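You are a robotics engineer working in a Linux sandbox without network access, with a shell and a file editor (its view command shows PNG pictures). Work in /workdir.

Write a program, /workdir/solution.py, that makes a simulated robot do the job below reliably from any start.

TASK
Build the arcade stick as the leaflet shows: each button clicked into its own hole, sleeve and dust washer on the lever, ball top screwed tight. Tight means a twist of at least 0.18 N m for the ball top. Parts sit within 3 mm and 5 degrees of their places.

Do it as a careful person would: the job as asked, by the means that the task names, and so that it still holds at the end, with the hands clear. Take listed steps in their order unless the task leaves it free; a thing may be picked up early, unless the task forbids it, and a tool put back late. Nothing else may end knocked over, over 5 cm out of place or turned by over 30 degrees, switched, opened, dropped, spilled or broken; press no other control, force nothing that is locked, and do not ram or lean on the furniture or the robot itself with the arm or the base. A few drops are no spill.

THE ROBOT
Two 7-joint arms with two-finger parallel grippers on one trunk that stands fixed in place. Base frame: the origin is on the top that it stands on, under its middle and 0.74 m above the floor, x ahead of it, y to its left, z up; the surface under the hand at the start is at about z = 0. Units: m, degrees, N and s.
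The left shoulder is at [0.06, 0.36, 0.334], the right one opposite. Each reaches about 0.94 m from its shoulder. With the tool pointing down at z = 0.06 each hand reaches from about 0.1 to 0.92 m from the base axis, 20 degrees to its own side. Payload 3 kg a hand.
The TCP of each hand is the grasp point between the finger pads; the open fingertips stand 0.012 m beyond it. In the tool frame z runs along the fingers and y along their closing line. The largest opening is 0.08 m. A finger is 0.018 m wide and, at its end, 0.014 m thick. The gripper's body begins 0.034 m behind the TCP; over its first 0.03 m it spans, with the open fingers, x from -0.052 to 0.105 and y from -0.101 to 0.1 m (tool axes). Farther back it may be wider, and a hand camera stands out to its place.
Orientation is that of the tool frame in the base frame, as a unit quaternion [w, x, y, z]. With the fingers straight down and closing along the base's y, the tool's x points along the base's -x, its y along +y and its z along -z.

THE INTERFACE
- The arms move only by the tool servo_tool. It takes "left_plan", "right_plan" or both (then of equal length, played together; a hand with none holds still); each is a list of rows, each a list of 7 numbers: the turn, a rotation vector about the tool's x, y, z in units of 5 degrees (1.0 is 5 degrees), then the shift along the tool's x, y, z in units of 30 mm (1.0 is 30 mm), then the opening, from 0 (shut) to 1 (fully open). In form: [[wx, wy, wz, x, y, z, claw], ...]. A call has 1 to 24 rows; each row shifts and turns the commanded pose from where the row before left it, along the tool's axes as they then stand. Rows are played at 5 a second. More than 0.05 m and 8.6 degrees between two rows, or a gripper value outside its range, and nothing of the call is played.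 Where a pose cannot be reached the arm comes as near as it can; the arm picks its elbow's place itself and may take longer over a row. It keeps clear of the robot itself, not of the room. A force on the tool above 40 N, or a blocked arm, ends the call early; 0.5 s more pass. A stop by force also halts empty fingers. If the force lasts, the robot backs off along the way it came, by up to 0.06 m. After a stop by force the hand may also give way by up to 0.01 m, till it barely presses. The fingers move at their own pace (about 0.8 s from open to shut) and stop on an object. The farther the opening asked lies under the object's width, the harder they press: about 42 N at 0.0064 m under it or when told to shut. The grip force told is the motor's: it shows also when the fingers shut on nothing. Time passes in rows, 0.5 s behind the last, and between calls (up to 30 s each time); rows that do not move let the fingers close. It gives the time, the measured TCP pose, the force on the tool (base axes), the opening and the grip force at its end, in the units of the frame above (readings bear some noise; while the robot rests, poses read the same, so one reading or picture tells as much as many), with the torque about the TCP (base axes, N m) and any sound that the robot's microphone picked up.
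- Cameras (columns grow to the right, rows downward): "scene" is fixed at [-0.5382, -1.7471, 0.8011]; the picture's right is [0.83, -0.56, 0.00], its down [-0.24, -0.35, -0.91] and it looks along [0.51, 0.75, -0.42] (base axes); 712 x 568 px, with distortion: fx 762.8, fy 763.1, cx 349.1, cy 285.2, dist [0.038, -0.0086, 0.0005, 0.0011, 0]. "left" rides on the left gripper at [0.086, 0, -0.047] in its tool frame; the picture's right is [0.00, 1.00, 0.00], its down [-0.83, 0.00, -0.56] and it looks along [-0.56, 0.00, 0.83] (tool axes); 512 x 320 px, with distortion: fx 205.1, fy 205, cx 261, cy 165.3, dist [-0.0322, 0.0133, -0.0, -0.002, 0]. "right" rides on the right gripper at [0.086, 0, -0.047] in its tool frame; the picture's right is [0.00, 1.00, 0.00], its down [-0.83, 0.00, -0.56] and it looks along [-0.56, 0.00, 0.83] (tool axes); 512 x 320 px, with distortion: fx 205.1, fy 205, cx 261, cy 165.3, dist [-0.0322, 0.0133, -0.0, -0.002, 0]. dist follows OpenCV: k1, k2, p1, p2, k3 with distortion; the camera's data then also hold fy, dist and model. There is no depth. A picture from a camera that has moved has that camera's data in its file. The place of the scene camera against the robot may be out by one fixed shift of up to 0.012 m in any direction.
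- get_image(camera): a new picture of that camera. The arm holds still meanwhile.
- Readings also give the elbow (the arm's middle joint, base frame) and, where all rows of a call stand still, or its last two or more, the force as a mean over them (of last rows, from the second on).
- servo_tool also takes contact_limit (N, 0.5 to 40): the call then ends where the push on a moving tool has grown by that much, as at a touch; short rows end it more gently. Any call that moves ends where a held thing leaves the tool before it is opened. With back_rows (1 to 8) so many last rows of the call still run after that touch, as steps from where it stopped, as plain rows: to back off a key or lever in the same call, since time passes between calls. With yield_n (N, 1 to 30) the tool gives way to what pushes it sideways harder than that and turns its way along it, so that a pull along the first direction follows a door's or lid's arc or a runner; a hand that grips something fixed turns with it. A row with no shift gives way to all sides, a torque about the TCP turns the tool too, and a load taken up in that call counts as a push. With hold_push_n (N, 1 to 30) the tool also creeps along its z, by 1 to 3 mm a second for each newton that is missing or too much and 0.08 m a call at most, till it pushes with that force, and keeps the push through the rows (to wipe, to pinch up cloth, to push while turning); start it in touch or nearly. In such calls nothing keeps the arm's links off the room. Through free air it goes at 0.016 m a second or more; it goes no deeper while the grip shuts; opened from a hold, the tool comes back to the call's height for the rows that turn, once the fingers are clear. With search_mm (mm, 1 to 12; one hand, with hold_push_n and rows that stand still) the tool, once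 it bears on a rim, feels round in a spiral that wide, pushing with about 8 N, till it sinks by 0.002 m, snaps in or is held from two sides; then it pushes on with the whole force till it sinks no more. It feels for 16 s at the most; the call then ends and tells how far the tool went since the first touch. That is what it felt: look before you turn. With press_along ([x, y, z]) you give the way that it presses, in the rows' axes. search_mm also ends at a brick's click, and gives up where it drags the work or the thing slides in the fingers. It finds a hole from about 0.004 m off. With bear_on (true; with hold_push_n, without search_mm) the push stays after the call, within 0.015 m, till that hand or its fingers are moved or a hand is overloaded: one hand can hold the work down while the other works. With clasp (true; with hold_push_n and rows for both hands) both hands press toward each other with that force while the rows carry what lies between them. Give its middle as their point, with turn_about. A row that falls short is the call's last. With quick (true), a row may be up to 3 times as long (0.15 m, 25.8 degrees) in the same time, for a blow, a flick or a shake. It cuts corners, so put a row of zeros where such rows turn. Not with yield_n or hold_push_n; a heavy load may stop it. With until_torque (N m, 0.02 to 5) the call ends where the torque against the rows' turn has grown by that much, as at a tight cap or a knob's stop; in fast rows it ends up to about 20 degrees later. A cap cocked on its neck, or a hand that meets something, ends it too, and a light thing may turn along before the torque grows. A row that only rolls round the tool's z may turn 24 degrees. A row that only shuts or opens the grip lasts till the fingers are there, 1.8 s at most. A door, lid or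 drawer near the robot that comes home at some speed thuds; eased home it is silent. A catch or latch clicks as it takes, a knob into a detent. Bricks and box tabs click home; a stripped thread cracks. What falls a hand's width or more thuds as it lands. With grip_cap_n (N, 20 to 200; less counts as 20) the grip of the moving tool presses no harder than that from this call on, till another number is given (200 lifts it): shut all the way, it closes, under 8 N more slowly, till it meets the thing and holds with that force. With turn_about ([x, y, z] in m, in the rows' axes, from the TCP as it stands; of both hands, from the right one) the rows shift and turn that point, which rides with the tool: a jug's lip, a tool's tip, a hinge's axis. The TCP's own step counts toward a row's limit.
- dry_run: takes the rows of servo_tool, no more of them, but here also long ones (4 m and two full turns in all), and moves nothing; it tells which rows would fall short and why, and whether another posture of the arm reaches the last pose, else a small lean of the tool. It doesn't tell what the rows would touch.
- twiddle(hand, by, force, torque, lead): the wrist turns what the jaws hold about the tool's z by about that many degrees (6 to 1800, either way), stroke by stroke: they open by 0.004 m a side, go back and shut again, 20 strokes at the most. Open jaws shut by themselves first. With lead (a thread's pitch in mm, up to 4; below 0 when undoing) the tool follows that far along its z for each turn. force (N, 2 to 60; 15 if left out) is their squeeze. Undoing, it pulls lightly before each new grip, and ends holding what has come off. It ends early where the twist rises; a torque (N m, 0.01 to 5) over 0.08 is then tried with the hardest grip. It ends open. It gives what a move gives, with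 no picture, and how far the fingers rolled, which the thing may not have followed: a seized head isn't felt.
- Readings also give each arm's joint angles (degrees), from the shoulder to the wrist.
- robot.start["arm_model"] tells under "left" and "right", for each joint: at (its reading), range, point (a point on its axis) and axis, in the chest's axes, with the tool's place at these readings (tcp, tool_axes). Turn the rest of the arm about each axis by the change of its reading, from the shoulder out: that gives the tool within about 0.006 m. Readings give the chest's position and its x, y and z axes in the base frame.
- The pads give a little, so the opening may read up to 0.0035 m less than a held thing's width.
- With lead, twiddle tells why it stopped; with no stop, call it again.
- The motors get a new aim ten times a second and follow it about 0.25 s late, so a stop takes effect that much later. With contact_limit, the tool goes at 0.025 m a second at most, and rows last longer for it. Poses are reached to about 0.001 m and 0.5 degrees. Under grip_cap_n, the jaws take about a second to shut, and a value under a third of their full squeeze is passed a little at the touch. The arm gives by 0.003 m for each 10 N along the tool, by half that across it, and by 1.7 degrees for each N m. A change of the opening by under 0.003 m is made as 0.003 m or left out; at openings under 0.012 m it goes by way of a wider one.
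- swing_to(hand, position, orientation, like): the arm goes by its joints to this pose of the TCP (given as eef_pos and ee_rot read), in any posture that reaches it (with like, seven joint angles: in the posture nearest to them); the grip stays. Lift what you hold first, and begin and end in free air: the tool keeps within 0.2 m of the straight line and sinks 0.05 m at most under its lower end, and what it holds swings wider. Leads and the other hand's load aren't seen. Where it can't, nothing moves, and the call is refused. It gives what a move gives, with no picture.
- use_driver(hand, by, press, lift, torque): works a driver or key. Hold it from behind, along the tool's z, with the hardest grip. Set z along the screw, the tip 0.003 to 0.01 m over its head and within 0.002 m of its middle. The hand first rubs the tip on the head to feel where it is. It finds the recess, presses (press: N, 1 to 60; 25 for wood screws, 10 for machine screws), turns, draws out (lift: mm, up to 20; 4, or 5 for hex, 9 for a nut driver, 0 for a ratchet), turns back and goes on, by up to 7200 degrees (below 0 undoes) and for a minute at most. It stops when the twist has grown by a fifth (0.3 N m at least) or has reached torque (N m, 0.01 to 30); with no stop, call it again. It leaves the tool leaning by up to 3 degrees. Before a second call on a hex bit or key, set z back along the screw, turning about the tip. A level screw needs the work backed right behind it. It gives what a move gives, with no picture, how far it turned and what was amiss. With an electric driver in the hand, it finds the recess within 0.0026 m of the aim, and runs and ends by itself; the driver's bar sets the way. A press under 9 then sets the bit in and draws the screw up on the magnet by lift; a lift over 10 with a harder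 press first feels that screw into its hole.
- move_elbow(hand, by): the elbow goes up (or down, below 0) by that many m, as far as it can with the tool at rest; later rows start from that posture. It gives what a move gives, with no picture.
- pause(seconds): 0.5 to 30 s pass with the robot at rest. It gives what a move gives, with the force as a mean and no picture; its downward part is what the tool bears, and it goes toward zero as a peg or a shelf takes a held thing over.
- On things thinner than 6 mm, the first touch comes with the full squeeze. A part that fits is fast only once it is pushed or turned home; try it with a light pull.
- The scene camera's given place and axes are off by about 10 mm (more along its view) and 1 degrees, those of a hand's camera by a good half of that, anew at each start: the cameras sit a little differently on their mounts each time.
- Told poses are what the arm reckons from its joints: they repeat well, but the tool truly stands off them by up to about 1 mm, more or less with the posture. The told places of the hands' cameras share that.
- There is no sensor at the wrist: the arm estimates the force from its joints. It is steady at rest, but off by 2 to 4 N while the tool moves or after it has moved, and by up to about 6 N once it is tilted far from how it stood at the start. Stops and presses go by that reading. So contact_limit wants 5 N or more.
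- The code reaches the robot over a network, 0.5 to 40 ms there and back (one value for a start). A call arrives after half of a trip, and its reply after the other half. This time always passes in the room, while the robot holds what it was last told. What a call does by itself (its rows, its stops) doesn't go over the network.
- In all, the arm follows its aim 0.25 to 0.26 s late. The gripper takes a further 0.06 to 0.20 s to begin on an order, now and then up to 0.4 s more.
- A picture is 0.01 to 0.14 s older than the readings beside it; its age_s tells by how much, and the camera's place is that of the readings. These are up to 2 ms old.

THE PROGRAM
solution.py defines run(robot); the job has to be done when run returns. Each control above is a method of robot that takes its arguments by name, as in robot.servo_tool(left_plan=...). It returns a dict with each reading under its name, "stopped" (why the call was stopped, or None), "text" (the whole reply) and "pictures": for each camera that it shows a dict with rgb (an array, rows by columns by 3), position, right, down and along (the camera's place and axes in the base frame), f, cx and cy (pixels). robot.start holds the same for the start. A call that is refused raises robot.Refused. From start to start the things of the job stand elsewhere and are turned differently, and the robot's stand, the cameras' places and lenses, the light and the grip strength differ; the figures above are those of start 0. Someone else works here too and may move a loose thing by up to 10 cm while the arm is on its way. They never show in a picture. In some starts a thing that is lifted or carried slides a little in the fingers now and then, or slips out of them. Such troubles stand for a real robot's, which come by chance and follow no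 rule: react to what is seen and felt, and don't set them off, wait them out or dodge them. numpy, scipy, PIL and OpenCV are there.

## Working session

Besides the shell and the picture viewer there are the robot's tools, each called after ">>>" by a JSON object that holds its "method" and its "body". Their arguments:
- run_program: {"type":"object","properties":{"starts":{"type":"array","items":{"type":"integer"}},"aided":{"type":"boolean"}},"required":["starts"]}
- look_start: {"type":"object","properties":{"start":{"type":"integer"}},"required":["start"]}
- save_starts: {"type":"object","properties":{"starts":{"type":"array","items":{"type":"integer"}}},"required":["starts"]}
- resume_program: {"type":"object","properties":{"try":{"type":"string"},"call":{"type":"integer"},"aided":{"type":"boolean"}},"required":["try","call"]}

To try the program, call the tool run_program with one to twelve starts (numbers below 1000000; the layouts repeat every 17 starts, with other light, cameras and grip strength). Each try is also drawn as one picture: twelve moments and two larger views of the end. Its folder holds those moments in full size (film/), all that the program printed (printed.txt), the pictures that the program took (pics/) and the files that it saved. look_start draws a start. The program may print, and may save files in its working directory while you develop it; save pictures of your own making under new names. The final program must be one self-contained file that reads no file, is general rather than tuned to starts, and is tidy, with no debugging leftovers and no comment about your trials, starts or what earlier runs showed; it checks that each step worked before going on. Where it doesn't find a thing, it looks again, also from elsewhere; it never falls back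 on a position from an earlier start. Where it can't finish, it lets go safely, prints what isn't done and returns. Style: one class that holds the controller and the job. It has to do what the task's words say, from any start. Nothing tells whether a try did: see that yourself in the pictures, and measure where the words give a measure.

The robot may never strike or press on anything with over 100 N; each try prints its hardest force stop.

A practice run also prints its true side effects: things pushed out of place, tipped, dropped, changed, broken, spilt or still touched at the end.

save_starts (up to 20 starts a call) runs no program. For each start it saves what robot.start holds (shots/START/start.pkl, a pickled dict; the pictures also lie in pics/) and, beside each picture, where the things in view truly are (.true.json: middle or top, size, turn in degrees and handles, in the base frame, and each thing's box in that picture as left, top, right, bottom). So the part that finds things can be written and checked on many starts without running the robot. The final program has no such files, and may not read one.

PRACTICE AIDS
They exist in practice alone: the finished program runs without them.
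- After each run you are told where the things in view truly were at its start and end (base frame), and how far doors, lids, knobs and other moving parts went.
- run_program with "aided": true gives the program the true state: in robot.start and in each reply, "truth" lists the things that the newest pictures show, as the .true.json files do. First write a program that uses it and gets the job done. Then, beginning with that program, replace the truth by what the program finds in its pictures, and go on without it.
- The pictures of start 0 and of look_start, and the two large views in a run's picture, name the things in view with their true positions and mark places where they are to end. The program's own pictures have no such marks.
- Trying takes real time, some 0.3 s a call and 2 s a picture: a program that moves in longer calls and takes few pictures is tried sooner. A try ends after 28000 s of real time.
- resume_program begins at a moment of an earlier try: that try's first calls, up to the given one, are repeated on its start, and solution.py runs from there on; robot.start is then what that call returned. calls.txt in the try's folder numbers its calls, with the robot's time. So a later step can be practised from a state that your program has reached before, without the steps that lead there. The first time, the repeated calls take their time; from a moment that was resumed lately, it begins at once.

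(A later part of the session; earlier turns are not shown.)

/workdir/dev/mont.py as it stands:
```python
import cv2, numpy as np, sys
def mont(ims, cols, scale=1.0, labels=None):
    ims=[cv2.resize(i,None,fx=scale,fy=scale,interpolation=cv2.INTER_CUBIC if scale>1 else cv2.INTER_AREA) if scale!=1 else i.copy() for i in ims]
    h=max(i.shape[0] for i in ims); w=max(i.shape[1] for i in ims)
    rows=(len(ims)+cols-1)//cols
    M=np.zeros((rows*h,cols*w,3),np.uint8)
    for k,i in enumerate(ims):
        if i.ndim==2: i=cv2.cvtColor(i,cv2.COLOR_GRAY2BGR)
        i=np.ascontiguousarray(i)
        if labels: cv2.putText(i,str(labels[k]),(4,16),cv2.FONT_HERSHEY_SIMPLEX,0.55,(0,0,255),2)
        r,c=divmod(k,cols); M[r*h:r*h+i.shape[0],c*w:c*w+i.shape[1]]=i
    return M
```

```bash
cd /workdir && cat > dev/truth.py <<'E'
import json,pickle
def truth(i):
    T={}
    for c in ['scene','left','right']:
        for t in json.load(open(f'/workdir/shots/{i}/pics/000_{c}.true.json'))['things']:
            T[t['name']]=t
    return T
def start(i): return pickle.load(open(f'/workdir/shots/{i}/start.pkl','rb'))
E
python3 -c "
import sys; sys.path.insert(0,'dev')
from truth import *
names=set()
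for i in range(17):
    s=start(i); T=truth(i); names|=set(T)
    print(i,'L',s['left_eef_pos'],'R',s['right_eef_pos'],s['right_ee_rot'], 'f',s['pictures']['right']['f'])
    print('   ', '; '.join(f\"{n.replace(' arcade button','').replace('arcade stick ','')} {t.get('centre')[:2] if 'button' in n else t.get('centre')}\"+(f\" yaw {t['yaw']}\" if 'case' in n else '')+(f\" tilt {t['tilt']}\" if t.get('tilt') else '') for n,t in sorted(T.items()) if any(k in n for k in ['arcade','ball','washer','sleeve'])))
print(names)
"

```

```text
0 L [0.5532, -0.0871, 0.3164] R [0.0693, -0.78, 0.2827] [0.0, 0.0, 1.0, 0.0] f 205.1
    case [0.361, -0.445, 0.044] yaw -88.0; ball top [0.422, -0.226, 0.027]; blue [0.17, -0.431]; dust washer [0.33, -0.227, 0.023]; orange [0.187, -0.538]; pink [0.199, -0.727]; shaft sleeve [0.184, -0.227, 0.015]; teal [0.288, -0.709]; white [0.105, -0.563]; yellow [0.205, -0.624]
1 L [0.5977, -0.0684, 0.2615] R [0.0691, -0.7799, 0.2979] [0.0, 0.0, 1.0, 0.0] f 205.1
    case [0.324, -0.234, 0.044] yaw -96.0; leaflet [0.582, -0.217, 0.133]; ball top [0.181, -0.036, 0.017]; blue [0.152, -0.512]; dust washer [0.349, -0.025, 0.023]; orange [0.196, -0.423]; pink [0.243, -0.49]; shaft sleeve [0.447, -0.222, 0.015]; teal [0.169, -0.211]; yellow [0.431, -0.47]
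2 L [0.4852, -0.0156, 0.2936] R [0.4047, -0.501, 0.3269] [0.0, 0.0, 1.0, 0.0] f 205.1
    case [0.35, -0.147, 0.044] yaw -87.0; leaflet [0.606, -0.164, 0.133]; ball top [0.234, 0.168, 0.017]; blue [0.25, -0.409]; dust washer [0.281, 0.086, 0.023]; orange [0.167, -0.045]; pink [0.344, -0.341]; shaft sleeve [0.354, 0.024, 0.015]; teal [0.215, -0.295]; white [0.2, -0.241]; yellow [0.435, -0.336]
3 L [0.5511, -0.0993, 0.3326] R [0.0689, -0.7799, 0.3044] [0.001, 0.0, 1.0, 0.0] f 205.1
    case [0.351, -0.459, 0.044] yaw -94.0; leaflet [0.611, -0.4, 0.133]; ball top [0.203, -0.24, 0.017]; blue [0.277, -0.675]; dust washer [0.371, -0.25, 0.023]; orange [0.179, -0.722]; pink [0.203, -0.596]; shaft sleeve [0.197, -0.401, 0.015]; teal [0.14, -0.632]; white [0.208, -0.474]; yellow [0.42, -0.662]
4 L [0.5243, -0.0478, 0.3497] R [0.3953, -0.5509, 0.2979] [-0.001, -0.003, 1.0, -0.001] f 205.1
    case [0.33, -0.109, 0.044] yaw -87.0; leaflet [0.574, -0.062, 0.133]; ball top [0.156, 0.165, 0.017] tilt 112; blue [0.192, -0.179]; dust washer [0.268, 0.125, 0.023]; orange [0.241, -0.341]; pink [0.106, -0.175]; shaft sleeve [0.446, -0.096, 0.015]; teal [0.199, -0.24]; white [0.469, -0.315]; yellow [0.441, -0.383]
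5 L [0.6021, 0.0078, 0.3495] R [0.456, -0.3898, 0.3158] [-0.001, 0.0, 1.0, 0.0] f 205.1
    case [0.277, -0.15, 0.044] yaw 91.0; leaflet [0.603, -0.172, 0.133]; ball top [0.205, 0.154, 0.017]; blue [0.444, -0.251]; dust washer [0.371, 0.118, 0.023]; orange [0.427, -0.363]; pink [0.308, -0.347]; shaft sleeve [0.391, 0.031, 0.015]; teal [0.41, -0.092]; white [0.245, -0.351]; yellow [0.437, -0.153]
6 L [0.5144, -0.009, 0.3435] R [0.3821, -0.5389, 0.334] [0.0, 0.0, 1.0, 0.0] f 205.1
    case [0.347, -0.104, 0.044] yaw -90.0; leaflet [0.592, -0.2, 0.133]; ball top [0.519, 0.081, 0.017]; blue [0.371, -0.324]; dust washer [0.289, 0.123, 0.023]; orange [0.119, -0.141]; pink [0.25, -0.43]; shaft sleeve [0.204, -0.116, 0.015]; teal [0.261, -0.331]; white [0.194, -0.171]; yellow [0.392, -0.389]
7 L [0.5582, -0.0415, 0.3454] R [0.3842, -0.5428, 0.3665] [0.0, -0.001, 1.0, 0.0] f 205.1
    case [0.356, -0.125, 0.044] yaw -86.0; leaflet [0.567, -0.096, 0.133]; ball top [0.4, 0.137, 0.017]; blue [0.149, -0.166]; dust washer [0.253, 0.115, 0.023]; orange [0.212, -0.248]; pink [0.313, -0.33]; shaft sleeve [0.083, -0.042, 0.015]; teal [0.37, -0.393]; white [0.184, -0.039]; yellow [0.576, -0.38]
8 L [0.5772, -0.0341, 0.3178] R [0.449, -0.4937, 0.3264] [-0.001, -0.001, 1.0, 0.0] f 205.1
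    case [0.356, -0.114, 0.044] yaw -86.0; leaflet [0.58, -0.145, 0.133]; ball top [0.363, 0.166, 0.017]; blue [0.26, -0.297]; dust washer [0.33, 0.085, 0.023]; orange [0.138, -0.193]; pink [0.411, -0.408]; shaft sleeve [0.156, 0.097, 0.015]; teal [0.203, -0.103]; white [0.198, -0.31]; yellow [0.284, -0.388]
9 L [0.5745, -0.0323, 0.2666] R [0.3851, -0.5478, 0.282] [-0.001, -0.001, 1.0, 0.0] f 205.1
    case [0.236, -0.125, 0.044] yaw -130.0; leaflet [0.613, -0.075, 0.133]; ball top [0.333, 0.163, 0.017]; blue [0.463, -0.254]; dust washer [0.33, 0.085, 0.023]; orange [0.198, -0.354]; pink [0.29, -0.388]; shaft sleeve [0.288, 0.077, 0.025]; teal [0.275, -0.322]; white [0.371, -0.338]; yellow [0.517, -0.337]
10 L [0.5777, -0.1071, 0.3355] R [0.0687, -0.7797, 0.298] [0.0, 0.0, 1.0, 0.0] f 205.1
    case [0.367, -0.403, 0.044] yaw -89.0; blue [0.359, -0.632]; dust washer [0.33, -0.215, 0.023]; orange [0.247, -0.511]; pink [0.252, -0.591]; shaft sleeve [0.568, -0.221, 0.015]; teal [0.094, -0.561]; white [0.18, -0.509]; yellow [0.128, -0.664]
11 L [0.5307, -0.0685, 0.367] R [0.0689, -0.7795, 0.3435] [0.0, 0.0, 1.0, 0.0] f 205.1
    case [0.358, -0.418, 0.044] yaw -87.0; ball top [0.191, -0.26, 0.017]; blue [0.227, -0.526]; dust washer [0.322, -0.226, 0.023]; orange [0.162, -0.416]; pink [0.416, -0.652]; shaft sleeve [0.37, -0.21, 0.025]; teal [0.089, -0.703]; white [0.281, -0.623]; yellow [0.232, -0.69]
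12 L [0.5805, -0.0928, 0.3089] R [0.3234, -0.4627, 0.3526] [0.0, 0.0, 1.0, 0.0] f 205.1
    case [0.342, -0.138, 0.044] yaw -88.0; leaflet [0.588, -0.071, 0.133]; ball top [0.439, 0.144, 0.017]; blue [0.09, -0.163]; dust washer [0.302, 0.106, 0.023]; orange [0.532, -0.352]; pink [0.277, -0.345]; shaft sleeve [0.221, -0.11, 0.015]; teal [0.153, -0.184]; white [0.459, -0.374]; yellow [0.269, -0.414]
13 L [0.5498, -0.1045, 0.3077] R [0.0696, -0.7796, 0.2837] [0.0, -0.001, 1.0, 0.0] f 205.1
    case [0.348, -0.41, 0.044] yaw -91.0; leaflet [0.569, -0.392, 0.133]; ball top [0.411, -0.131, 0.017]; blue [0.293, -0.696]; dust washer [0.308, -0.203, 0.023]; orange [0.3, -0.616]; pink [0.1, -0.719]; shaft sleeve [0.189, -0.479, 0.015]; teal [0.197, -0.622]; white [0.411, -0.617]; yellow [0.356, -0.632]
14 L [0.5585, -0.0413, 0.3242] R [0.4206, -0.4498, 0.3668] [0.0, 0.0, 1.0, 0.0] f 205.1
    case [0.347, -0.145, 0.044] yaw -89.0; leaflet [0.59, -0.093, 0.133]; blue [0.329, -0.356]; dust washer [0.35, 0.067, 0.023]; orange [0.219, -0.314]; shaft sleeve [0.263, 0.17, 0.015]; teal [0.448, -0.387]; white [0.251, -0.45]; yellow [0.209, -0.227]
15 L [0.5675, 0.013, 0.2658] R [0.4471, -0.5176, 0.3062] [0.0, 0.0, 1.0, 0.0] f 205.1
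    case [0.299, -0.115, 0.044] yaw -85.0; leaflet [0.584, -0.106, 0.133]; ball top [0.276, 0.103, 0.027]; blue [0.393, -0.311]; dust washer [0.367, 0.119, 0.023]; orange [0.266, -0.43]; pink [0.268, -0.298]; shaft sleeve [0.101, -0.127, 0.015]; teal [0.556, -0.363]; white [0.208, -0.316]; yellow [0.473, -0.383]
16 L [0.5228, -0.0115, 0.2676] R [0.4409, -0.5182, 0.2846] [0.001, 0.0, 1.0, 0.001] f 205.1
    case [0.34, -0.33, 0.044] yaw -90.0; leaflet [0.605, -0.282, 0.133]; ball top [0.451, -0.154, 0.017]; blue [0.388, -0.6]; dust washer [0.33, -0.115, 0.023]; orange [0.193, -0.361]; pink [0.176, -0.258]; shaft sleeve [0.136, -0.145, 0.015]; teal [0.134, -0.628]; white [0.246, -0.591]; yellow [0.354, -0.514]
{'pink arcade button', 'orange arcade button', 'arcade stick case', 'switch board', 'teal arcade button', 'shaft sleeve', 'white arcade button', 'yellow arcade button', 'gamepad leaflet', 'blue lead', 'green plug', 'arcade stick leaflet', 'blue arcade button', 'blue plug', 'ball top', 'wiring chart', 'dust washer', 'orange plug', 'peg block'}
```

View /workdir/runs/002_start15/pics/000_scene.png

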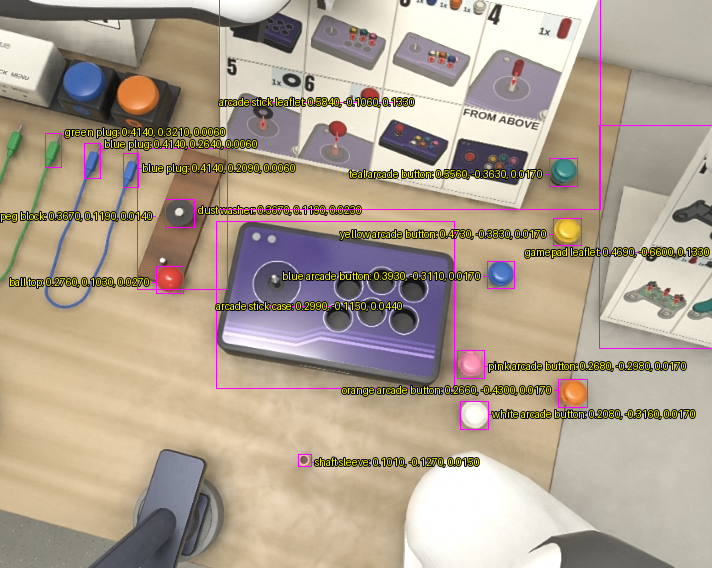

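```bash
cd /workdir && python3 -c "
import sys; sys.path.insert(0,'dev')
from truth import *
for i in range(17):
    T=truth(i)
    print(i, *[ (n[:9],{k:v for k,v in t.items() if k not in('name','box','foot_top_z')}) for n,t in T.items() if n in ['peg block','arcade stick leaflet','gamepad leaflet','switch board']])
print(truth(4)['ball top'])
for i in range(17):
    s=start(i); p=s['pictures']
    print(i,[ (p[c]['f'],p[c]['cx'],p[c]['cy'],p[c]['dist'][:2].tolist()) for c in ['left','right']], p['scene']['position'], p['scene']['f'], s['chest position'])
" | sed "s/'centre'/c/g; s/'size'/s/g; s/'//g"

```

```text
0 (switch bo, {c: [0.51, 0.16, 0.031], s: [0.56, 0.08, 0.062], yaw: -90.0, tilt: 0})
1 (arcade st, {c: [0.582, -0.217, 0.133], s: [0.42, 0.193, 0.265], yaw: -90.0, tilt: 0}) (peg block, {c: [0.349, -0.025, 0.014], s: [0.06, 0.19, 0.027], yaw: -85.0, tilt: 0}) (gamepad l, {c: [0.469, -0.76, 0.133], s: [0.42, 0.193, 0.265], yaw: -90.0, tilt: 0})
2 (arcade st, {c: [0.606, -0.164, 0.133], s: [0.42, 0.193, 0.265], yaw: -83.0, tilt: 0}) (gamepad l, {c: [0.469, -0.66, 0.133], s: [0.42, 0.193, 0.265], yaw: -90.0, tilt: 0}) (peg block, {c: [0.281, 0.086, 0.014], s: [0.06, 0.19, 0.027], yaw: -91.0, tilt: 0})
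3 (arcade st, {c: [0.611, -0.4, 0.133], s: [0.42, 0.193, 0.265], yaw: -87.0, tilt: 0})
4 (gamepad l, {c: [0.469, -0.66, 0.133], s: [0.42, 0.193, 0.265], yaw: -90.0, tilt: 0}) (arcade st, {c: [0.574, -0.062, 0.133], s: [0.42, 0.193, 0.265], yaw: -90.0, tilt: 0})
5 (arcade st, {c: [0.603, -0.172, 0.133], s: [0.42, 0.193, 0.265], yaw: -95.0, tilt: 0}) (gamepad l, {c: [0.469, -0.66, 0.133], s: [0.42, 0.193, 0.265], yaw: -90.0, tilt: 0}) (peg block, {c: [0.371, 0.118, 0.014], s: [0.06, 0.19, 0.027], yaw: -85.0, tilt: 0})
6 (gamepad l, {c: [0.469, -0.66, 0.133], s: [0.42, 0.193, 0.265], yaw: -90.0, tilt: 0}) (arcade st, {c: [0.592, -0.2, 0.133], s: [0.42, 0.193, 0.265], yaw: -87.0, tilt: 0}) (peg block, {c: [0.289, 0.123, 0.014], s: [0.06, 0.19, 0.027], yaw: -81.0, tilt: 0})
7 (arcade st, {c: [0.567, -0.096, 0.133], s: [0.42, 0.193, 0.265], yaw: -89.0, tilt: 0}) (gamepad l, {c: [0.469, -0.66, 0.133], s: [0.42, 0.193, 0.265], yaw: -90.0, tilt: 0})
8 (arcade st, {c: [0.58, -0.145, 0.133], s: [0.42, 0.193, 0.265], yaw: -95.0, tilt: 0}) (gamepad l, {c: [0.469, -0.66, 0.133], s: [0.42, 0.193, 0.265], yaw: -90.0, tilt: 0}) (peg block, {c: [0.33, 0.085, 0.014], s: [0.06, 0.19, 0.027], yaw: -90.0, tilt: 0})
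9 (arcade st, {c: [0.613, -0.075, 0.133], s: [0.42, 0.193, 0.265], yaw: -91.0, tilt: 0}) (gamepad l, {c: [0.469, -0.66, 0.133], s: [0.42, 0.193, 0.265], yaw: -90.0, tilt: 0}) (peg block, {c: [0.33, 0.085, 0.014], s: [0.06, 0.19, 0.027], yaw: -90.0, tilt: 0})
10 (switch bo, {c: [0.51, 0.16, 0.031], s: [0.56, 0.08, 0.062], yaw: -90.0, tilt: 0}) (peg block, {c: [0.33, -0.215, 0.014], s: [0.06, 0.19, 0.027], yaw: -90.0, tilt: 0})
11 (switch bo, {c: [0.51, 0.16, 0.031], s: [0.56, 0.08, 0.062], yaw: -90.0, tilt: 0})
12 (arcade st, {c: [0.588, -0.071, 0.133], s: [0.42, 0.193, 0.265], yaw: -87.0, tilt: 0}) (gamepad l, {c: [0.469, -0.66, 0.133], s: [0.42, 0.193, 0.265], yaw: -90.0, tilt: 0})
13 (arcade st, {c: [0.569, -0.392, 0.133], s: [0.42, 0.193, 0.265], yaw: -93.0, tilt: 0})
14 (arcade st, {c: [0.59, -0.093, 0.133], s: [0.42, 0.193, 0.265], yaw: -97.0, tilt: 0}) (gamepad l, {c: [0.469, -0.66, 0.133], s: [0.42, 0.193, 0.265], yaw: -90.0, tilt: 0}) (peg block, {c: [0.35, 0.067, 0.014], s: [0.06, 0.19, 0.027], yaw: -102.0, tilt: 0})
15 (arcade st, {c: [0.584, -0.106, 0.133], s: [0.42, 0.193, 0.265], yaw: -88.0, tilt: 0}) (gamepad l, {c: [0.469, -0.66, 0.133], s: [0.42, 0.193, 0.265], yaw: -90.0, tilt: 0}) (peg block, {c: [0.367, 0.119, 0.014], s: [0.06, 0.19, 0.027], yaw: -92.0, tilt: 0})
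16 (arcade st, {c: [0.605, -0.282, 0.133], s: [0.42, 0.193, 0.265], yaw: -95.0, tilt: 0}) (peg block, {c: [0.33, -0.115, 0.014], s: [0.06, 0.19, 0.027], yaw: -90.0, tilt: 0})
{name: ball top, c: [0.156, 0.165, 0.017], s: [0.035, 0.035, 0.034], yaw: -66.0, tilt: 112, foot_top_z: [-0.012, 0.046]}
0 [(205.1, 261.0, 165.3, [-0.0322, 0.0133]), (205.1, 261.0, 165.3, [-0.0322, 0.0133])] [-0.5382 -1.7471  0.8011] 762.8 [-0.0, -0.0001, 0.334]
1 [(205.1, 261.0, 165.3, [-0.0322, 0.0133]), (205.1, 261.0, 165.3, [-0.0322, 0.0133])] [-0.1792  0.2237  0.6794] 576.3 [0.0001, 0.0001, 0.3341]
2 [(205.1, 261.0, 165.3, [-0.0322, 0.0133]), (205.1, 261.0, 165.3, [-0.0322, 0.0133])] [ 0.0945 -0.2192  1.0059] 762.8 [-0.0, 0.0001, 0.334]
3 [(205.1, 261.0, 165.3, [-0.0322, 0.0133]), (205.1, 261.0, 165.3, [-0.0322, 0.0133])] [ 0.0704 -1.1999  0.6849] 677.6 [0.0002, -0.0001, 0.334]
4 [(205.1, 261.0, 165.3, [-0.0322, 0.0133]), (205.1, 261.0, 165.3, [-0.0322, 0.0133])] [-0.0025  0.0779  0.9945] 524.7 [0.0002, -0.0001, 0.334]
5 [(205.1, 261.0, 165.3, [-0.0322, 0.0133]), (205.1, 261.0, 165.3, [-0.0322, 0.0133])] [0.1182 0.0847 0.9175] 524.1 [0.0001, 0.0001, 0.3341]
6 [(205.1, 261.0, 165.3, [-0.0322, 0.0133]), (205.1, 261.0, 165.3, [-0.0322, 0.0133])] [ 0.0066 -0.0128  0.9632] 561.7 [0.0001, 0.0002, 0.3342]
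7 [(205.1, 261.0, 165.3, [-0.0322, 0.0133]), (205.1, 261.0, 165.3, [-0.0322, 0.0133])] [ 0.0196 -0.0342  0.9833] 652.6 [-0.0001, 0.0001, 0.334]
8 [(205.1, 261.0, 165.3, [-0.0322, 0.0133]), (205.1, 261.0, 165.3, [-0.0322, 0.0133])] [ 0.0429 -0.0336  0.9889] 628.1 [0.0, 0.0001, 0.334]
9 [(205.1, 261.0, 165.3, [-0.0322, 0.0133]), (205.1, 261.0, 165.3, [-0.0322, 0.0133])] [ 0.0825 -0.0724  0.992 ] 674.1 [-0.0, -0.0001, 0.3339]
10 [(205.1, 261.0, 165.3, [-0.0322, 0.0133]), (205.1, 261.0, 165.3, [-0.0322, 0.0133])] [-0.3245 -1.2001  0.345 ] 762.8 [-0.0, -0.0001, 0.334]
11 [(205.1, 261.0, 165.3, [-0.0322, 0.0133]), (205.1, 261.0, 165.3, [-0.0322, 0.0133])] [-0.0886 -1.2085  0.6529] 745.5 [0.0001, 0.0001, 0.3341]
12 [(205.1, 261.0, 165.3, [-0.0322, 0.0133]), (205.1, 261.0, 165.3, [-0.0322, 0.0133])] [ 0.0281 -0.0629  1.0043] 620.7 [-0.0001, 0.0, 0.3339]
13 [(205.1, 261.0, 165.3, [-0.0322, 0.0133]), (205.1, 261.0, 165.3, [-0.0322, 0.0133])] [-0.0306 -1.2936  0.4635] 740.3 [-0.0001, -0.0, 0.3341]
14 [(205.1, 261.0, 165.3, [-0.0322, 0.0133]), (205.1, 261.0, 165.3, [-0.0322, 0.0133])] [ 0.001  -0.7132  0.7341] 643.1 [-0.0003, -0.0001, 0.3339]
15 [(205.1, 261.0, 165.3, [-0.0322, 0.0133]), (205.1, 261.0, 165.3, [-0.0322, 0.0133])] [ 0.1039 -0.1834  0.9754] 740.4 [-0.0, 0.0, 0.3342]
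16 [(205.1, 261.0, 165.3, [-0.0322, 0.0133]), (205.1, 261.0, 165.3, [-0.0322, 0.0133])] [ 0.0721 -0.1566  1.049 ] 648.1 [0.0001, 0.0002, 0.334]
```

>>> {"method": "save_starts", "body": {"starts": [17,21,22,38,55,1004]}}

```text
shots/17: start.pkl, pics/000_scene.true.json, pics/000_right.true.json, pics/000_left.true.json
shots/21: start.pkl, pics/000_scene.true.json, pics/000_right.true.json, pics/000_left.true.json
shots/22: start.pkl, pics/000_scene.true.json, pics/000_right.true.json, pics/000_left.true.json
shots/38: start.pkl, pics/000_scene.true.json, pics/000_right.true.json, pics/000_left.true.json
shots/55: start.pkl, pics/000_scene.true.json, pics/000_right.true.json, pics/000_left.true.json
shots/1004: start.pkl, pics/000_scene.true.json, pics/000_right.true.json, pics/000_left.true.json
```

```bash
cd /workdir && python3 -c "
import sys; sys.path.insert(0,'dev')
from truth import *
from mont import *
for i in [0,17,4,21,38,55,5,22,1,1004]:
    s=start(i); T=truth(i)
    print(i,'R',s['right_eef_pos'], s['pictures']['scene']['position'], s['pictures']['right']['f'],s['pictures']['right']['position'],s['pictures']['right']['right'],s['pictures']['right']['along'])
    print('   ', '; '.join(f\"{n.replace(' arcade button','').replace('arcade stick ','')} {t.get('centre')[:2] if 'button' in n else t.get('centre')}\"+(f\" yaw {t['yaw']}\" if 'case' in n else '')+(f\" tilt {t['tilt']}\" if t.get('tilt') else '') for n,t in sorted(T.items()) if any(k in n for k in ['case','ball','washer','sleeve'])))
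ids=list(range(17))+[21,38,55]
cv2.imwrite('view/a.png',mont([cv2.imread(f'shots/{i}/pics/000_right.png') for i in ids],4,0.95,ids))
"

```

```text
0 R [0.0693, -0.78, 0.2827] [-0.5382 -1.7471  0.8011] 205.1 [-0.0166 -0.7801  0.33  ] [-2.e-04  1.e+00 -2.e-03] [ 0.5622 -0.0016 -0.827 ]
    case [0.361, -0.445, 0.044] yaw -88.0; ball top [0.422, -0.226, 0.027]; dust washer [0.33, -0.227, 0.023]; shaft sleeve [0.184, -0.227, 0.015]
17 R [0.0686, -0.7806, 0.3054] [-0.3302 -1.5005  0.4358] 205.1 [-0.0173 -0.7811  0.3527] [ 4.e-04  1.e+00 -3.e-04] [ 5.629e-01 -5.000e-04 -8.265e-01]
    case [0.361, -0.445, 0.044] yaw -88.0; ball top [0.422, -0.226, 0.027]; dust washer [0.33, -0.227, 0.023]; shaft sleeve [0.184, -0.227, 0.015]
4 R [0.3953, -0.5509, 0.2979] [-0.0025  0.0779  0.9945] 205.1 [ 0.3095 -0.5516  0.3452] [-0.004   1.     -0.0035] [ 5.611e-01 -6.000e-04 -8.278e-01]
    case [0.33, -0.109, 0.044] yaw -87.0; ball top [0.156, 0.165, 0.017] tilt 112; dust washer [0.268, 0.125, 0.023]; shaft sleeve [0.446, -0.096, 0.015]
21 R [0.4101, -0.4416, 0.2701] [-0.0306  0.0711  1.0047] 205.1 [ 0.3244 -0.4416  0.3178] [-0.0014  1.      0.0023] [ 0.5607  0.0027 -0.828 ]
    case [0.33, -0.109, 0.044] yaw -87.0; ball top [0.156, 0.165, 0.017] tilt 112; dust washer [0.268, 0.125, 0.023]; shaft sleeve [0.446, -0.096, 0.015]
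38 R [0.4492, -0.4506, 0.3149] [ 0.0073 -0.7041  0.8208] 205.1 [ 0.3635 -0.4504  0.362 ] [-8.e-04  1.e+00  4.e-04] [ 5.615e-01  7.000e-04 -8.275e-01]
    case [0.33, -0.109, 0.044] yaw -87.0; ball top [0.156, 0.165, 0.017] tilt 112; dust washer [0.268, 0.125, 0.023]; shaft sleeve [0.446, -0.096, 0.015]
55 R [0.3724, -0.391, 0.3615] [ 0.0245 -0.0282  1.0492] 205.1 [ 0.2869 -0.392   0.4085] [-0.0049  1.     -0.0019] [ 0.5637  0.0012 -0.826 ]
    case [0.33, -0.109, 0.044] yaw -87.0; ball top [0.156, 0.165, 0.017] tilt 112; dust washer [0.268, 0.125, 0.023]; shaft sleeve [0.446, -0.096, 0.015]
5 R [0.456, -0.3898, 0.3158] [0.1182 0.0847 0.9175] 205.1 [ 0.3708 -0.3902  0.3633] [0.0013 1.     0.0011] [ 5.614e-01  2.000e-04 -8.276e-01]
    case [0.277, -0.15, 0.044] yaw 91.0; ball top [0.205, 0.154, 0.017]; dust washer [0.371, 0.118, 0.023]; shaft sleeve [0.391, 0.031, 0.015]
22 R [0.4163, -0.3299, 0.3505] [0.1182 0.0888 0.9392] 205.1 [ 0.3305 -0.3296  0.3976] [ 7.e-04  1.e+00 -5.e-04] [ 5.636e-01 -8.000e-04 -8.261e-01]
    case [0.277, -0.15, 0.044] yaw 91.0; ball top [0.205, 0.154, 0.017]; dust washer [0.371, 0.118, 0.023]; shaft sleeve [0.391, 0.031, 0.015]
1 R [0.0691, -0.7799, 0.2979] [-0.1792  0.2237  0.6794] 205.1 [-0.0164 -0.78    0.345 ] [3.e-04 1.e+00 5.e-04] [ 5.620e-01  3.000e-04 -8.272e-01]
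    case [0.324, -0.234, 0.044] yaw -96.0; ball top [0.181, -0.036, 0.017]; dust washer [0.349, -0.025, 0.023]; shaft sleeve [0.447, -0.222, 0.015]
1004 R [0.3288, -0.4641, 0.3151] [ 0.0535 -0.0035  0.9595] 205.1 [ 0.2433 -0.4642  0.3622] [ 1.e-04  1.e+00 -1.e-04] [ 5.634e-01 -1.000e-04 -8.262e-01]
    case [0.324, -0.234, 0.044] yaw -96.0; ball top [0.181, -0.036, 0.017]; dust washer [0.349, -0.025, 0.023]; shaft sleeve [0.447, -0.222, 0.015]
```

View /workdir/view/a.png

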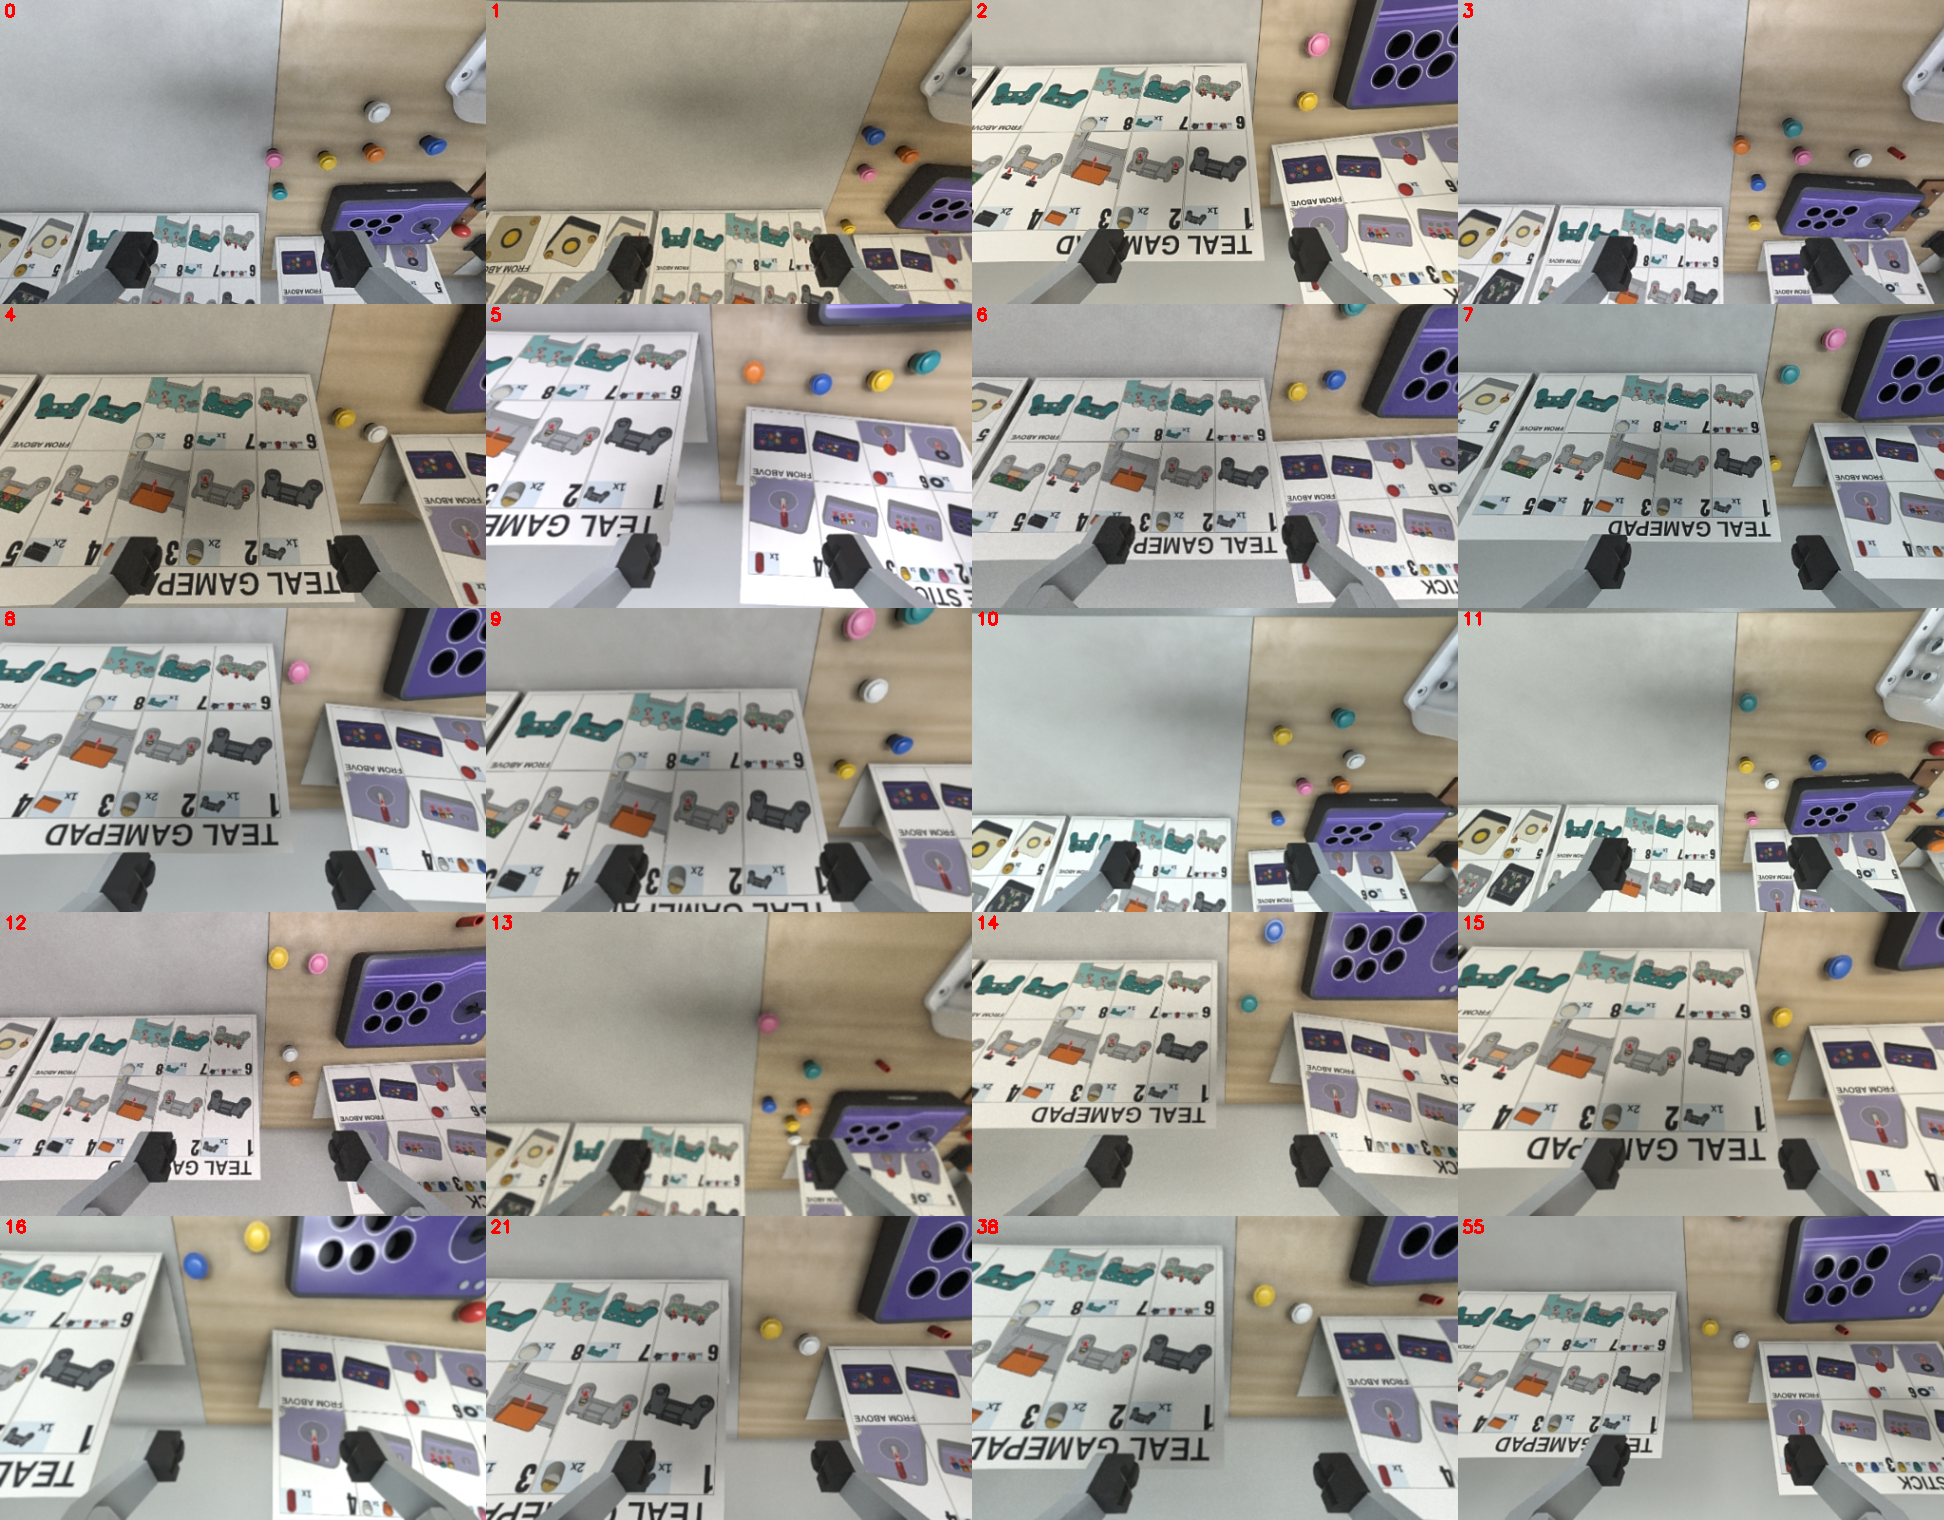

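```bash
cd /workdir && cat > dev/base.py <<'E'
import numpy as np, pickle, time
from scipy.spatial.transform import Rotation as Rot
R0=np.diag([-1.,1,-1])
def rz(a): return Rot.from_euler('z',a,degrees=True).as_matrix()
def ry(a): return Rot.from_euler('y',a,degrees=True).as_matrix()
def rx(a): return Rot.from_euler('x',a,degrees=True).as_matrix()
def down(yaw=0,pitch=0,roll=0): return rz(yaw)@R0@ry(pitch)@rx(roll)
def quat(R):
    q=Rot.from_matrix(R).as_quat(); return [float(q[3]),float(q[0]),float(q[1]),float(q[2])]
class B:
    def __init__(s,robot):
        s.r=robot; s.st=dict(robot.start); s.claw={h:min(1,s.st[h+'_gripper_width']/0.08) if s.st[h+'_grip_force']<5 else 0 for h in('left','right')}; s.shots=[]
    def upd(s,o):
        s.st.update(o); return o
    def pose(s,h):
        w,x,y,z=s.st[h+'_ee_rot']; return np.array(s.st[h+'_eef_pos']),Rot.from_quat([x,y,z,w]).as_matrix()
    def rows(s,p0,Ra,p1,Rb,claw,step=0.045,turn=8):
        w=Rot.from_matrix(Ra.T@Rb).as_rotvec(degrees=True)
        n=int(max(1,np.ceil(np.linalg.norm(p1-p0)/step),np.ceil(np.linalg.norm(w)/turn)))
        out=[];R=Ra
        for k in range(n):
            out.append([*map(float,w/n/5),*map(float,R.T@(p1-p0)/n/0.03),float(claw)]); R=R@Rot.from_rotvec(w/n,degrees=True).as_matrix()
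        return out
    def move(s,h,p,R=None,claw=None,step=0.045,show=True,**kw):
        if claw is not None: s.claw[h]=claw
        p0,Ra=s.pose(h); p=np.array(p,float); R=Ra if R is None else R
        rows=s.rows(p0,Ra,p,R,s.claw[h],step)
        for k in range(0,len(rows),24):
            o=s.upd(s.r.servo_tool(**{h+'_plan':rows[k:k+24]},**kw))
            if o['stopped']: break
        p1,R1=s.pose(h)
        if show: print(f"t={o['time']:.1f} {h} ->",p.round(4),'err mm',((p1-p)*1e3).round(1),'deg',Rot.from_matrix(R1@R.T).as_rotvec(degrees=True).round(2),'F',o[h+'_ft_force'],'w',o[h+'_gripper_width'],o['stopped'] or '',s.extra(o))
        return o
    def extra(s,o):
        return {k:v for k,v in o.items() if not k.startswith(('left_','right_','chest')) and k not in('time','text','pictures','stopped','truth')} or ''
    def grip(s,h,claw,n=1,**kw):
        s.claw[h]=claw
        o=s.upd(s.r.servo_tool(**{h+'_plan':[[0,0,0,0,0,0,claw]]*n},**kw))
        print(f"t={o['time']:.1f} grip",h,claw,'w',o[h+'_gripper_width'],'f',o[h+'_grip_force'],'pos',o[h+'_eef_pos'],'F',o[h+'_ft_force'],o['stopped'] or '',s.extra(o)); return o
    def swing(s,h,p,R,**kw):
        try:
            o=s.upd(s.r.swing_to(hand=h,position=list(map(float,p)),orientation=quat(R),**kw))
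            print(f"t={o['time']:.1f} swing",h,o[h+'_eef_pos'],o[h+'_joint angles'],o['stopped'] or '',s.extra(o)); return o
        except s.r.Refused as e: print('refused',e)
    def shot(s,c,tag=''):
        o=s.upd(s.r.get_image(camera=c)); d=dict(o['pictures'][c]); d['tag']=tag; d['cam']=c; d['truth']=o.get('truth')
        if c!='scene': d['p'],d['R']=s.pose(c); d['w']=s.st[c+'_gripper_width']; d['q']=s.st[c+'_joint angles']
        s.shots.append(d); pickle.dump(s.shots,open('shots.pkl','wb')); return o
    def look(s,h,target,dist,R,tag='',v=0):
        cam=np.array([0.086,0,-0.047]); al=np.array([-0.562,0,0.827]); dn=np.array([-0.827,0,-0.562])
        p=np.array(target)-R@(cam+(al+v*dn)*dist)
        s.move(h,p,R); return s.shot(h,tag)
E
cat > dev/e1.py <<'E'
def run(robot):
    b=B(robot); t0=time.time()
    p,R=b.pose('left'); o=b.move('left',[0.35,0.1,0.36],down(0)); print(o['text']); print(list(o.keys()), list(o['pictures']))
    b.move('left',[0.35,0.36,0.36],down(0))
    b.move('right',[0.3,-0.3,0.36],down(0))
    o=b.look('right',[0.33,-0.2,0],0.5,down(0,34),'top'); print(o['text']); print(list(o.keys()))
    b.look('right',[0.35,-0.147,0.05],0.25,down(0,30),'case')
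    b.look('right',[0.35,-0.147,0.05],0.2,down(0,0),'case')
    b.look('right',[0.36,-0.2,0.05],0.13,down(0,0),'holes')
    b.look('right',[0.35,-0.147,0.05],0.2,down(60,0),'case')
    b.look('right',[0.35,-0.147,0.05],0.2,down(-60,0),'case')
    b.look('right',[0.35,-0.07,0.07],0.12,down(0,0),'lever')
    b.look('right',[0.35,-0.07,0.07],0.12,down(0,-25),'lever')
    b.move('right',[0.3,-0.2,0.2],down(0))
    b.look('right',[0.344,-0.341,0.02],0.13,down(0,-10),'button')
    b.move('right',[0.3,-0.45,0.3],down(0))
    b.look('left',[0.281,0.086,0.02],0.3,down(0,30),'block')
    b.look('left',[0.281,0.1,0.02],0.15,down(0,0),'block')
    b.look('left',[0.281,0.1,0.02],0.15,down(-60,-10),'block')
    b.shot('scene')
    b.move('left',[0.35,0.3,0.3],down(0))
    p0,Ra=b.pose('right')
    for tgt,yaw in [([0.17,-0.431,0.03],0),([0.17,-0.431,0.03],-30),([0.17,-0.431,0.03],60),([0.17,-0.431,0.03],150),([0.197,-0.401,0.03],0),([0.083,-0.042,0.03],90),([0.083,-0.042,0.03],0)]:
        R=down(yaw); w=Rot.from_matrix(Ra.T@R).as_rotvec(degrees=True)/5
        up=np.array(tgt)+[0,0,0.1]
        o=robot.dry_run(right_plan=[[*w,*(Ra.T@(up-p0)/0.03),1],[0,0,0,0,0,0.1/0.03,1]])
        print(tgt,yaw,{k:v for k,v in o.items() if k!='truth'})
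    print('real',time.time()-t0)
E
cat dev/base.py dev/e1.py > solution.py
```

```text
(no output)
```

>>> {"method": "run_program", "body": {"starts": [2], "aided": true}}

```text
start 2: the program ran to its end; ended at 33 s after 38 calls; force stops 0; side effects: none; picture: runs/004_start2/film.png
truly, at the start (base frame, m): arcade stick case middle [0.35, -0.147, 0.044], turned -87.0 degrees; shaft sleeve middle [0.354, 0.024, 0.015], turned -176.0 degrees; dust washer middle [0.281, 0.086, 0.023], turned 89.0 degrees; orange arcade button middle [0.167, -0.045, 0.017], turned -52.0 degrees; pink arcade button middle [0.344, -0.341, 0.017], turned -83.0 degrees; white arcade button middle [0.2, -0.241, 0.017], turned 173.0 degrees; teal arcade button middle [0.215, -0.295, 0.017], turned 77.0 degrees; blue arcade button middle [0.25, -0.409, 0.017], turned -58.0 degrees; yellow arcade button middle [0.435, -0.336, 0.017], turned 170.0 degrees; ball top middle [0.234, 0.168, 0.017], turned 137.0 degrees; arcade stick leaflet middle [0.606, -0.164, 0.133], turned -83.0 degrees; gamepad leaflet middle [0.469, -0.66, 0.133], turned -90.0 degrees; peg block middle [0.281, 0.086, 0.014], turned -91.0 degrees; blue plug middle [0.414, 0.209, 0.006], turned 90.0 degrees; blue plug middle [0.414, 0.264, 0.006], turned 90.0 degrees; blue lead middle [0.294, 0.236, 0.003]
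truly, at the end (base frame, m): arcade stick case middle [0.35, -0.147, 0.044], turned -87.0 degrees; shaft sleeve middle [0.354, 0.024, 0.015], turned -176.0 degrees; dust washer middle [0.281, 0.086, 0.023], turned 89.0 degrees; orange arcade button middle [0.167, -0.045, 0.017], turned -52.0 degrees; pink arcade button middle [0.344, -0.341, 0.017], turned -83.0 degrees; white arcade button middle [0.2, -0.241, 0.017], turned 173.0 degrees; teal arcade button middle [0.215, -0.295, 0.017], turned 77.0 degrees; blue arcade button middle [0.25, -0.409, 0.017], turned -58.0 degrees; yellow arcade button middle [0.435, -0.336, 0.017], turned 170.0 degrees; ball top middle [0.234, 0.168, 0.017], turned 137.0 degrees; green plug middle [0.414, 0.321, 0.006], turned 90.0 degrees; blue plug middle [0.414, 0.264, 0.006], turned 90.0 degrees; arcade stick leaflet middle [0.606, -0.164, 0.133], turned -83.0 degrees; green lead middle [0.294, 0.348, 0.003]; blue lead middle [0.294, 0.236, 0.003]; green plug middle [0.414, 0.376, 0.006], turned 90.0 degrees
e reaches the last pose from here)', 'pictures': {}}
[0.17, -0.431, 0.03] 60 {'stopped': None, 'text': 'right hand would fall short: row 1, 2 (row 1: joint 4 at its end (1 is at the shoulder); short by 0.201 m and 60.0 degrees; no clear posture reaches the last pose from here)', 'right hand would fall short': 'row 1, 2 (row 1: joint 4 at its end (1 is at the shoulder); short by 0.201 m and 60.0 degrees; no clear posture reaches the last pose from here)', 'pictures': {}}
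[0.17, -0.431, 0.03] 150 {'stopped': None, 'text': 'right hand would fall short: row 1, 2 (row 1: joint 4 at its end (1 is at the shoulder); short by 0.201 m and 149.0 degrees; no clear posture reaches the last pose from here; it does with the tool turned by [-8.0, 29.0, 0.0] degrees about the base axes)', 'right hand would fall short': 'row 1, 2 (row 1: joint 4 at its end (1 is at the shoulder); short by 0.201 m and 149.0 degrees; no clear posture reaches the last pose from here; it does with the tool turned by [-8.0, 29.0, 0.0] degrees about the base axes)', 'pictures': {}}
[0.197, -0.401, 0.03] 0 {'stopped': None, 'text': 'right hand would fall short: row 1, 2 (row 1: joint 4 at its end (1 is at the shoulder); short by 0.163 m and 8.0 degrees; no clear posture reaches the last pose from here)', 'right hand would fall short': 'row 1, 2 (row 1: joint 4 at its end (1 is at the shoulder); short by 0.163 m and 8.0 degrees; no clear posture reaches the last pose from here)', 'pictures': {}}
[0.083, -0.042, 0.03] 90 {'stopped': None, 'text': 'right hand would fall short: row 1, 2 (row 1: joint 4 at its end (1 is at the shoulder); short by 0.373 m and 90.0 degrees; no clear posture reaches the last pose from here)', 'right hand would fall short': 'row 1, 2 (row 1: joint 4 at its end (1 is at the shoulder); short by 0.373 m and 90.0 degrees; no clear posture reaches the last pose from here)', 'pictures': {}}
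[0.083, -0.042, 0.03] 0 {'stopped': None, 'text': 'right hand would fall short: row 1, 2 (row 1: joint 4 at its end (1 is at the shoulder); short by 0.373 m and 8.0 degrees; no clear posture reaches the last pose from here; it does with the tool turned by [0.0, 15.0, 0.0] degrees about the base axes)', 'right hand would fall short': 'row 1, 2 (row 1: joint 4 at its end (1 is at the shoulder); short by 0.373 m and 8.0 degrees; no clear posture reaches the last pose from here; it does with the tool turned by [0.0, 15.0, 0.0] degrees about the base axes)', 'pictures': {}}
real 32.46419095993042
```

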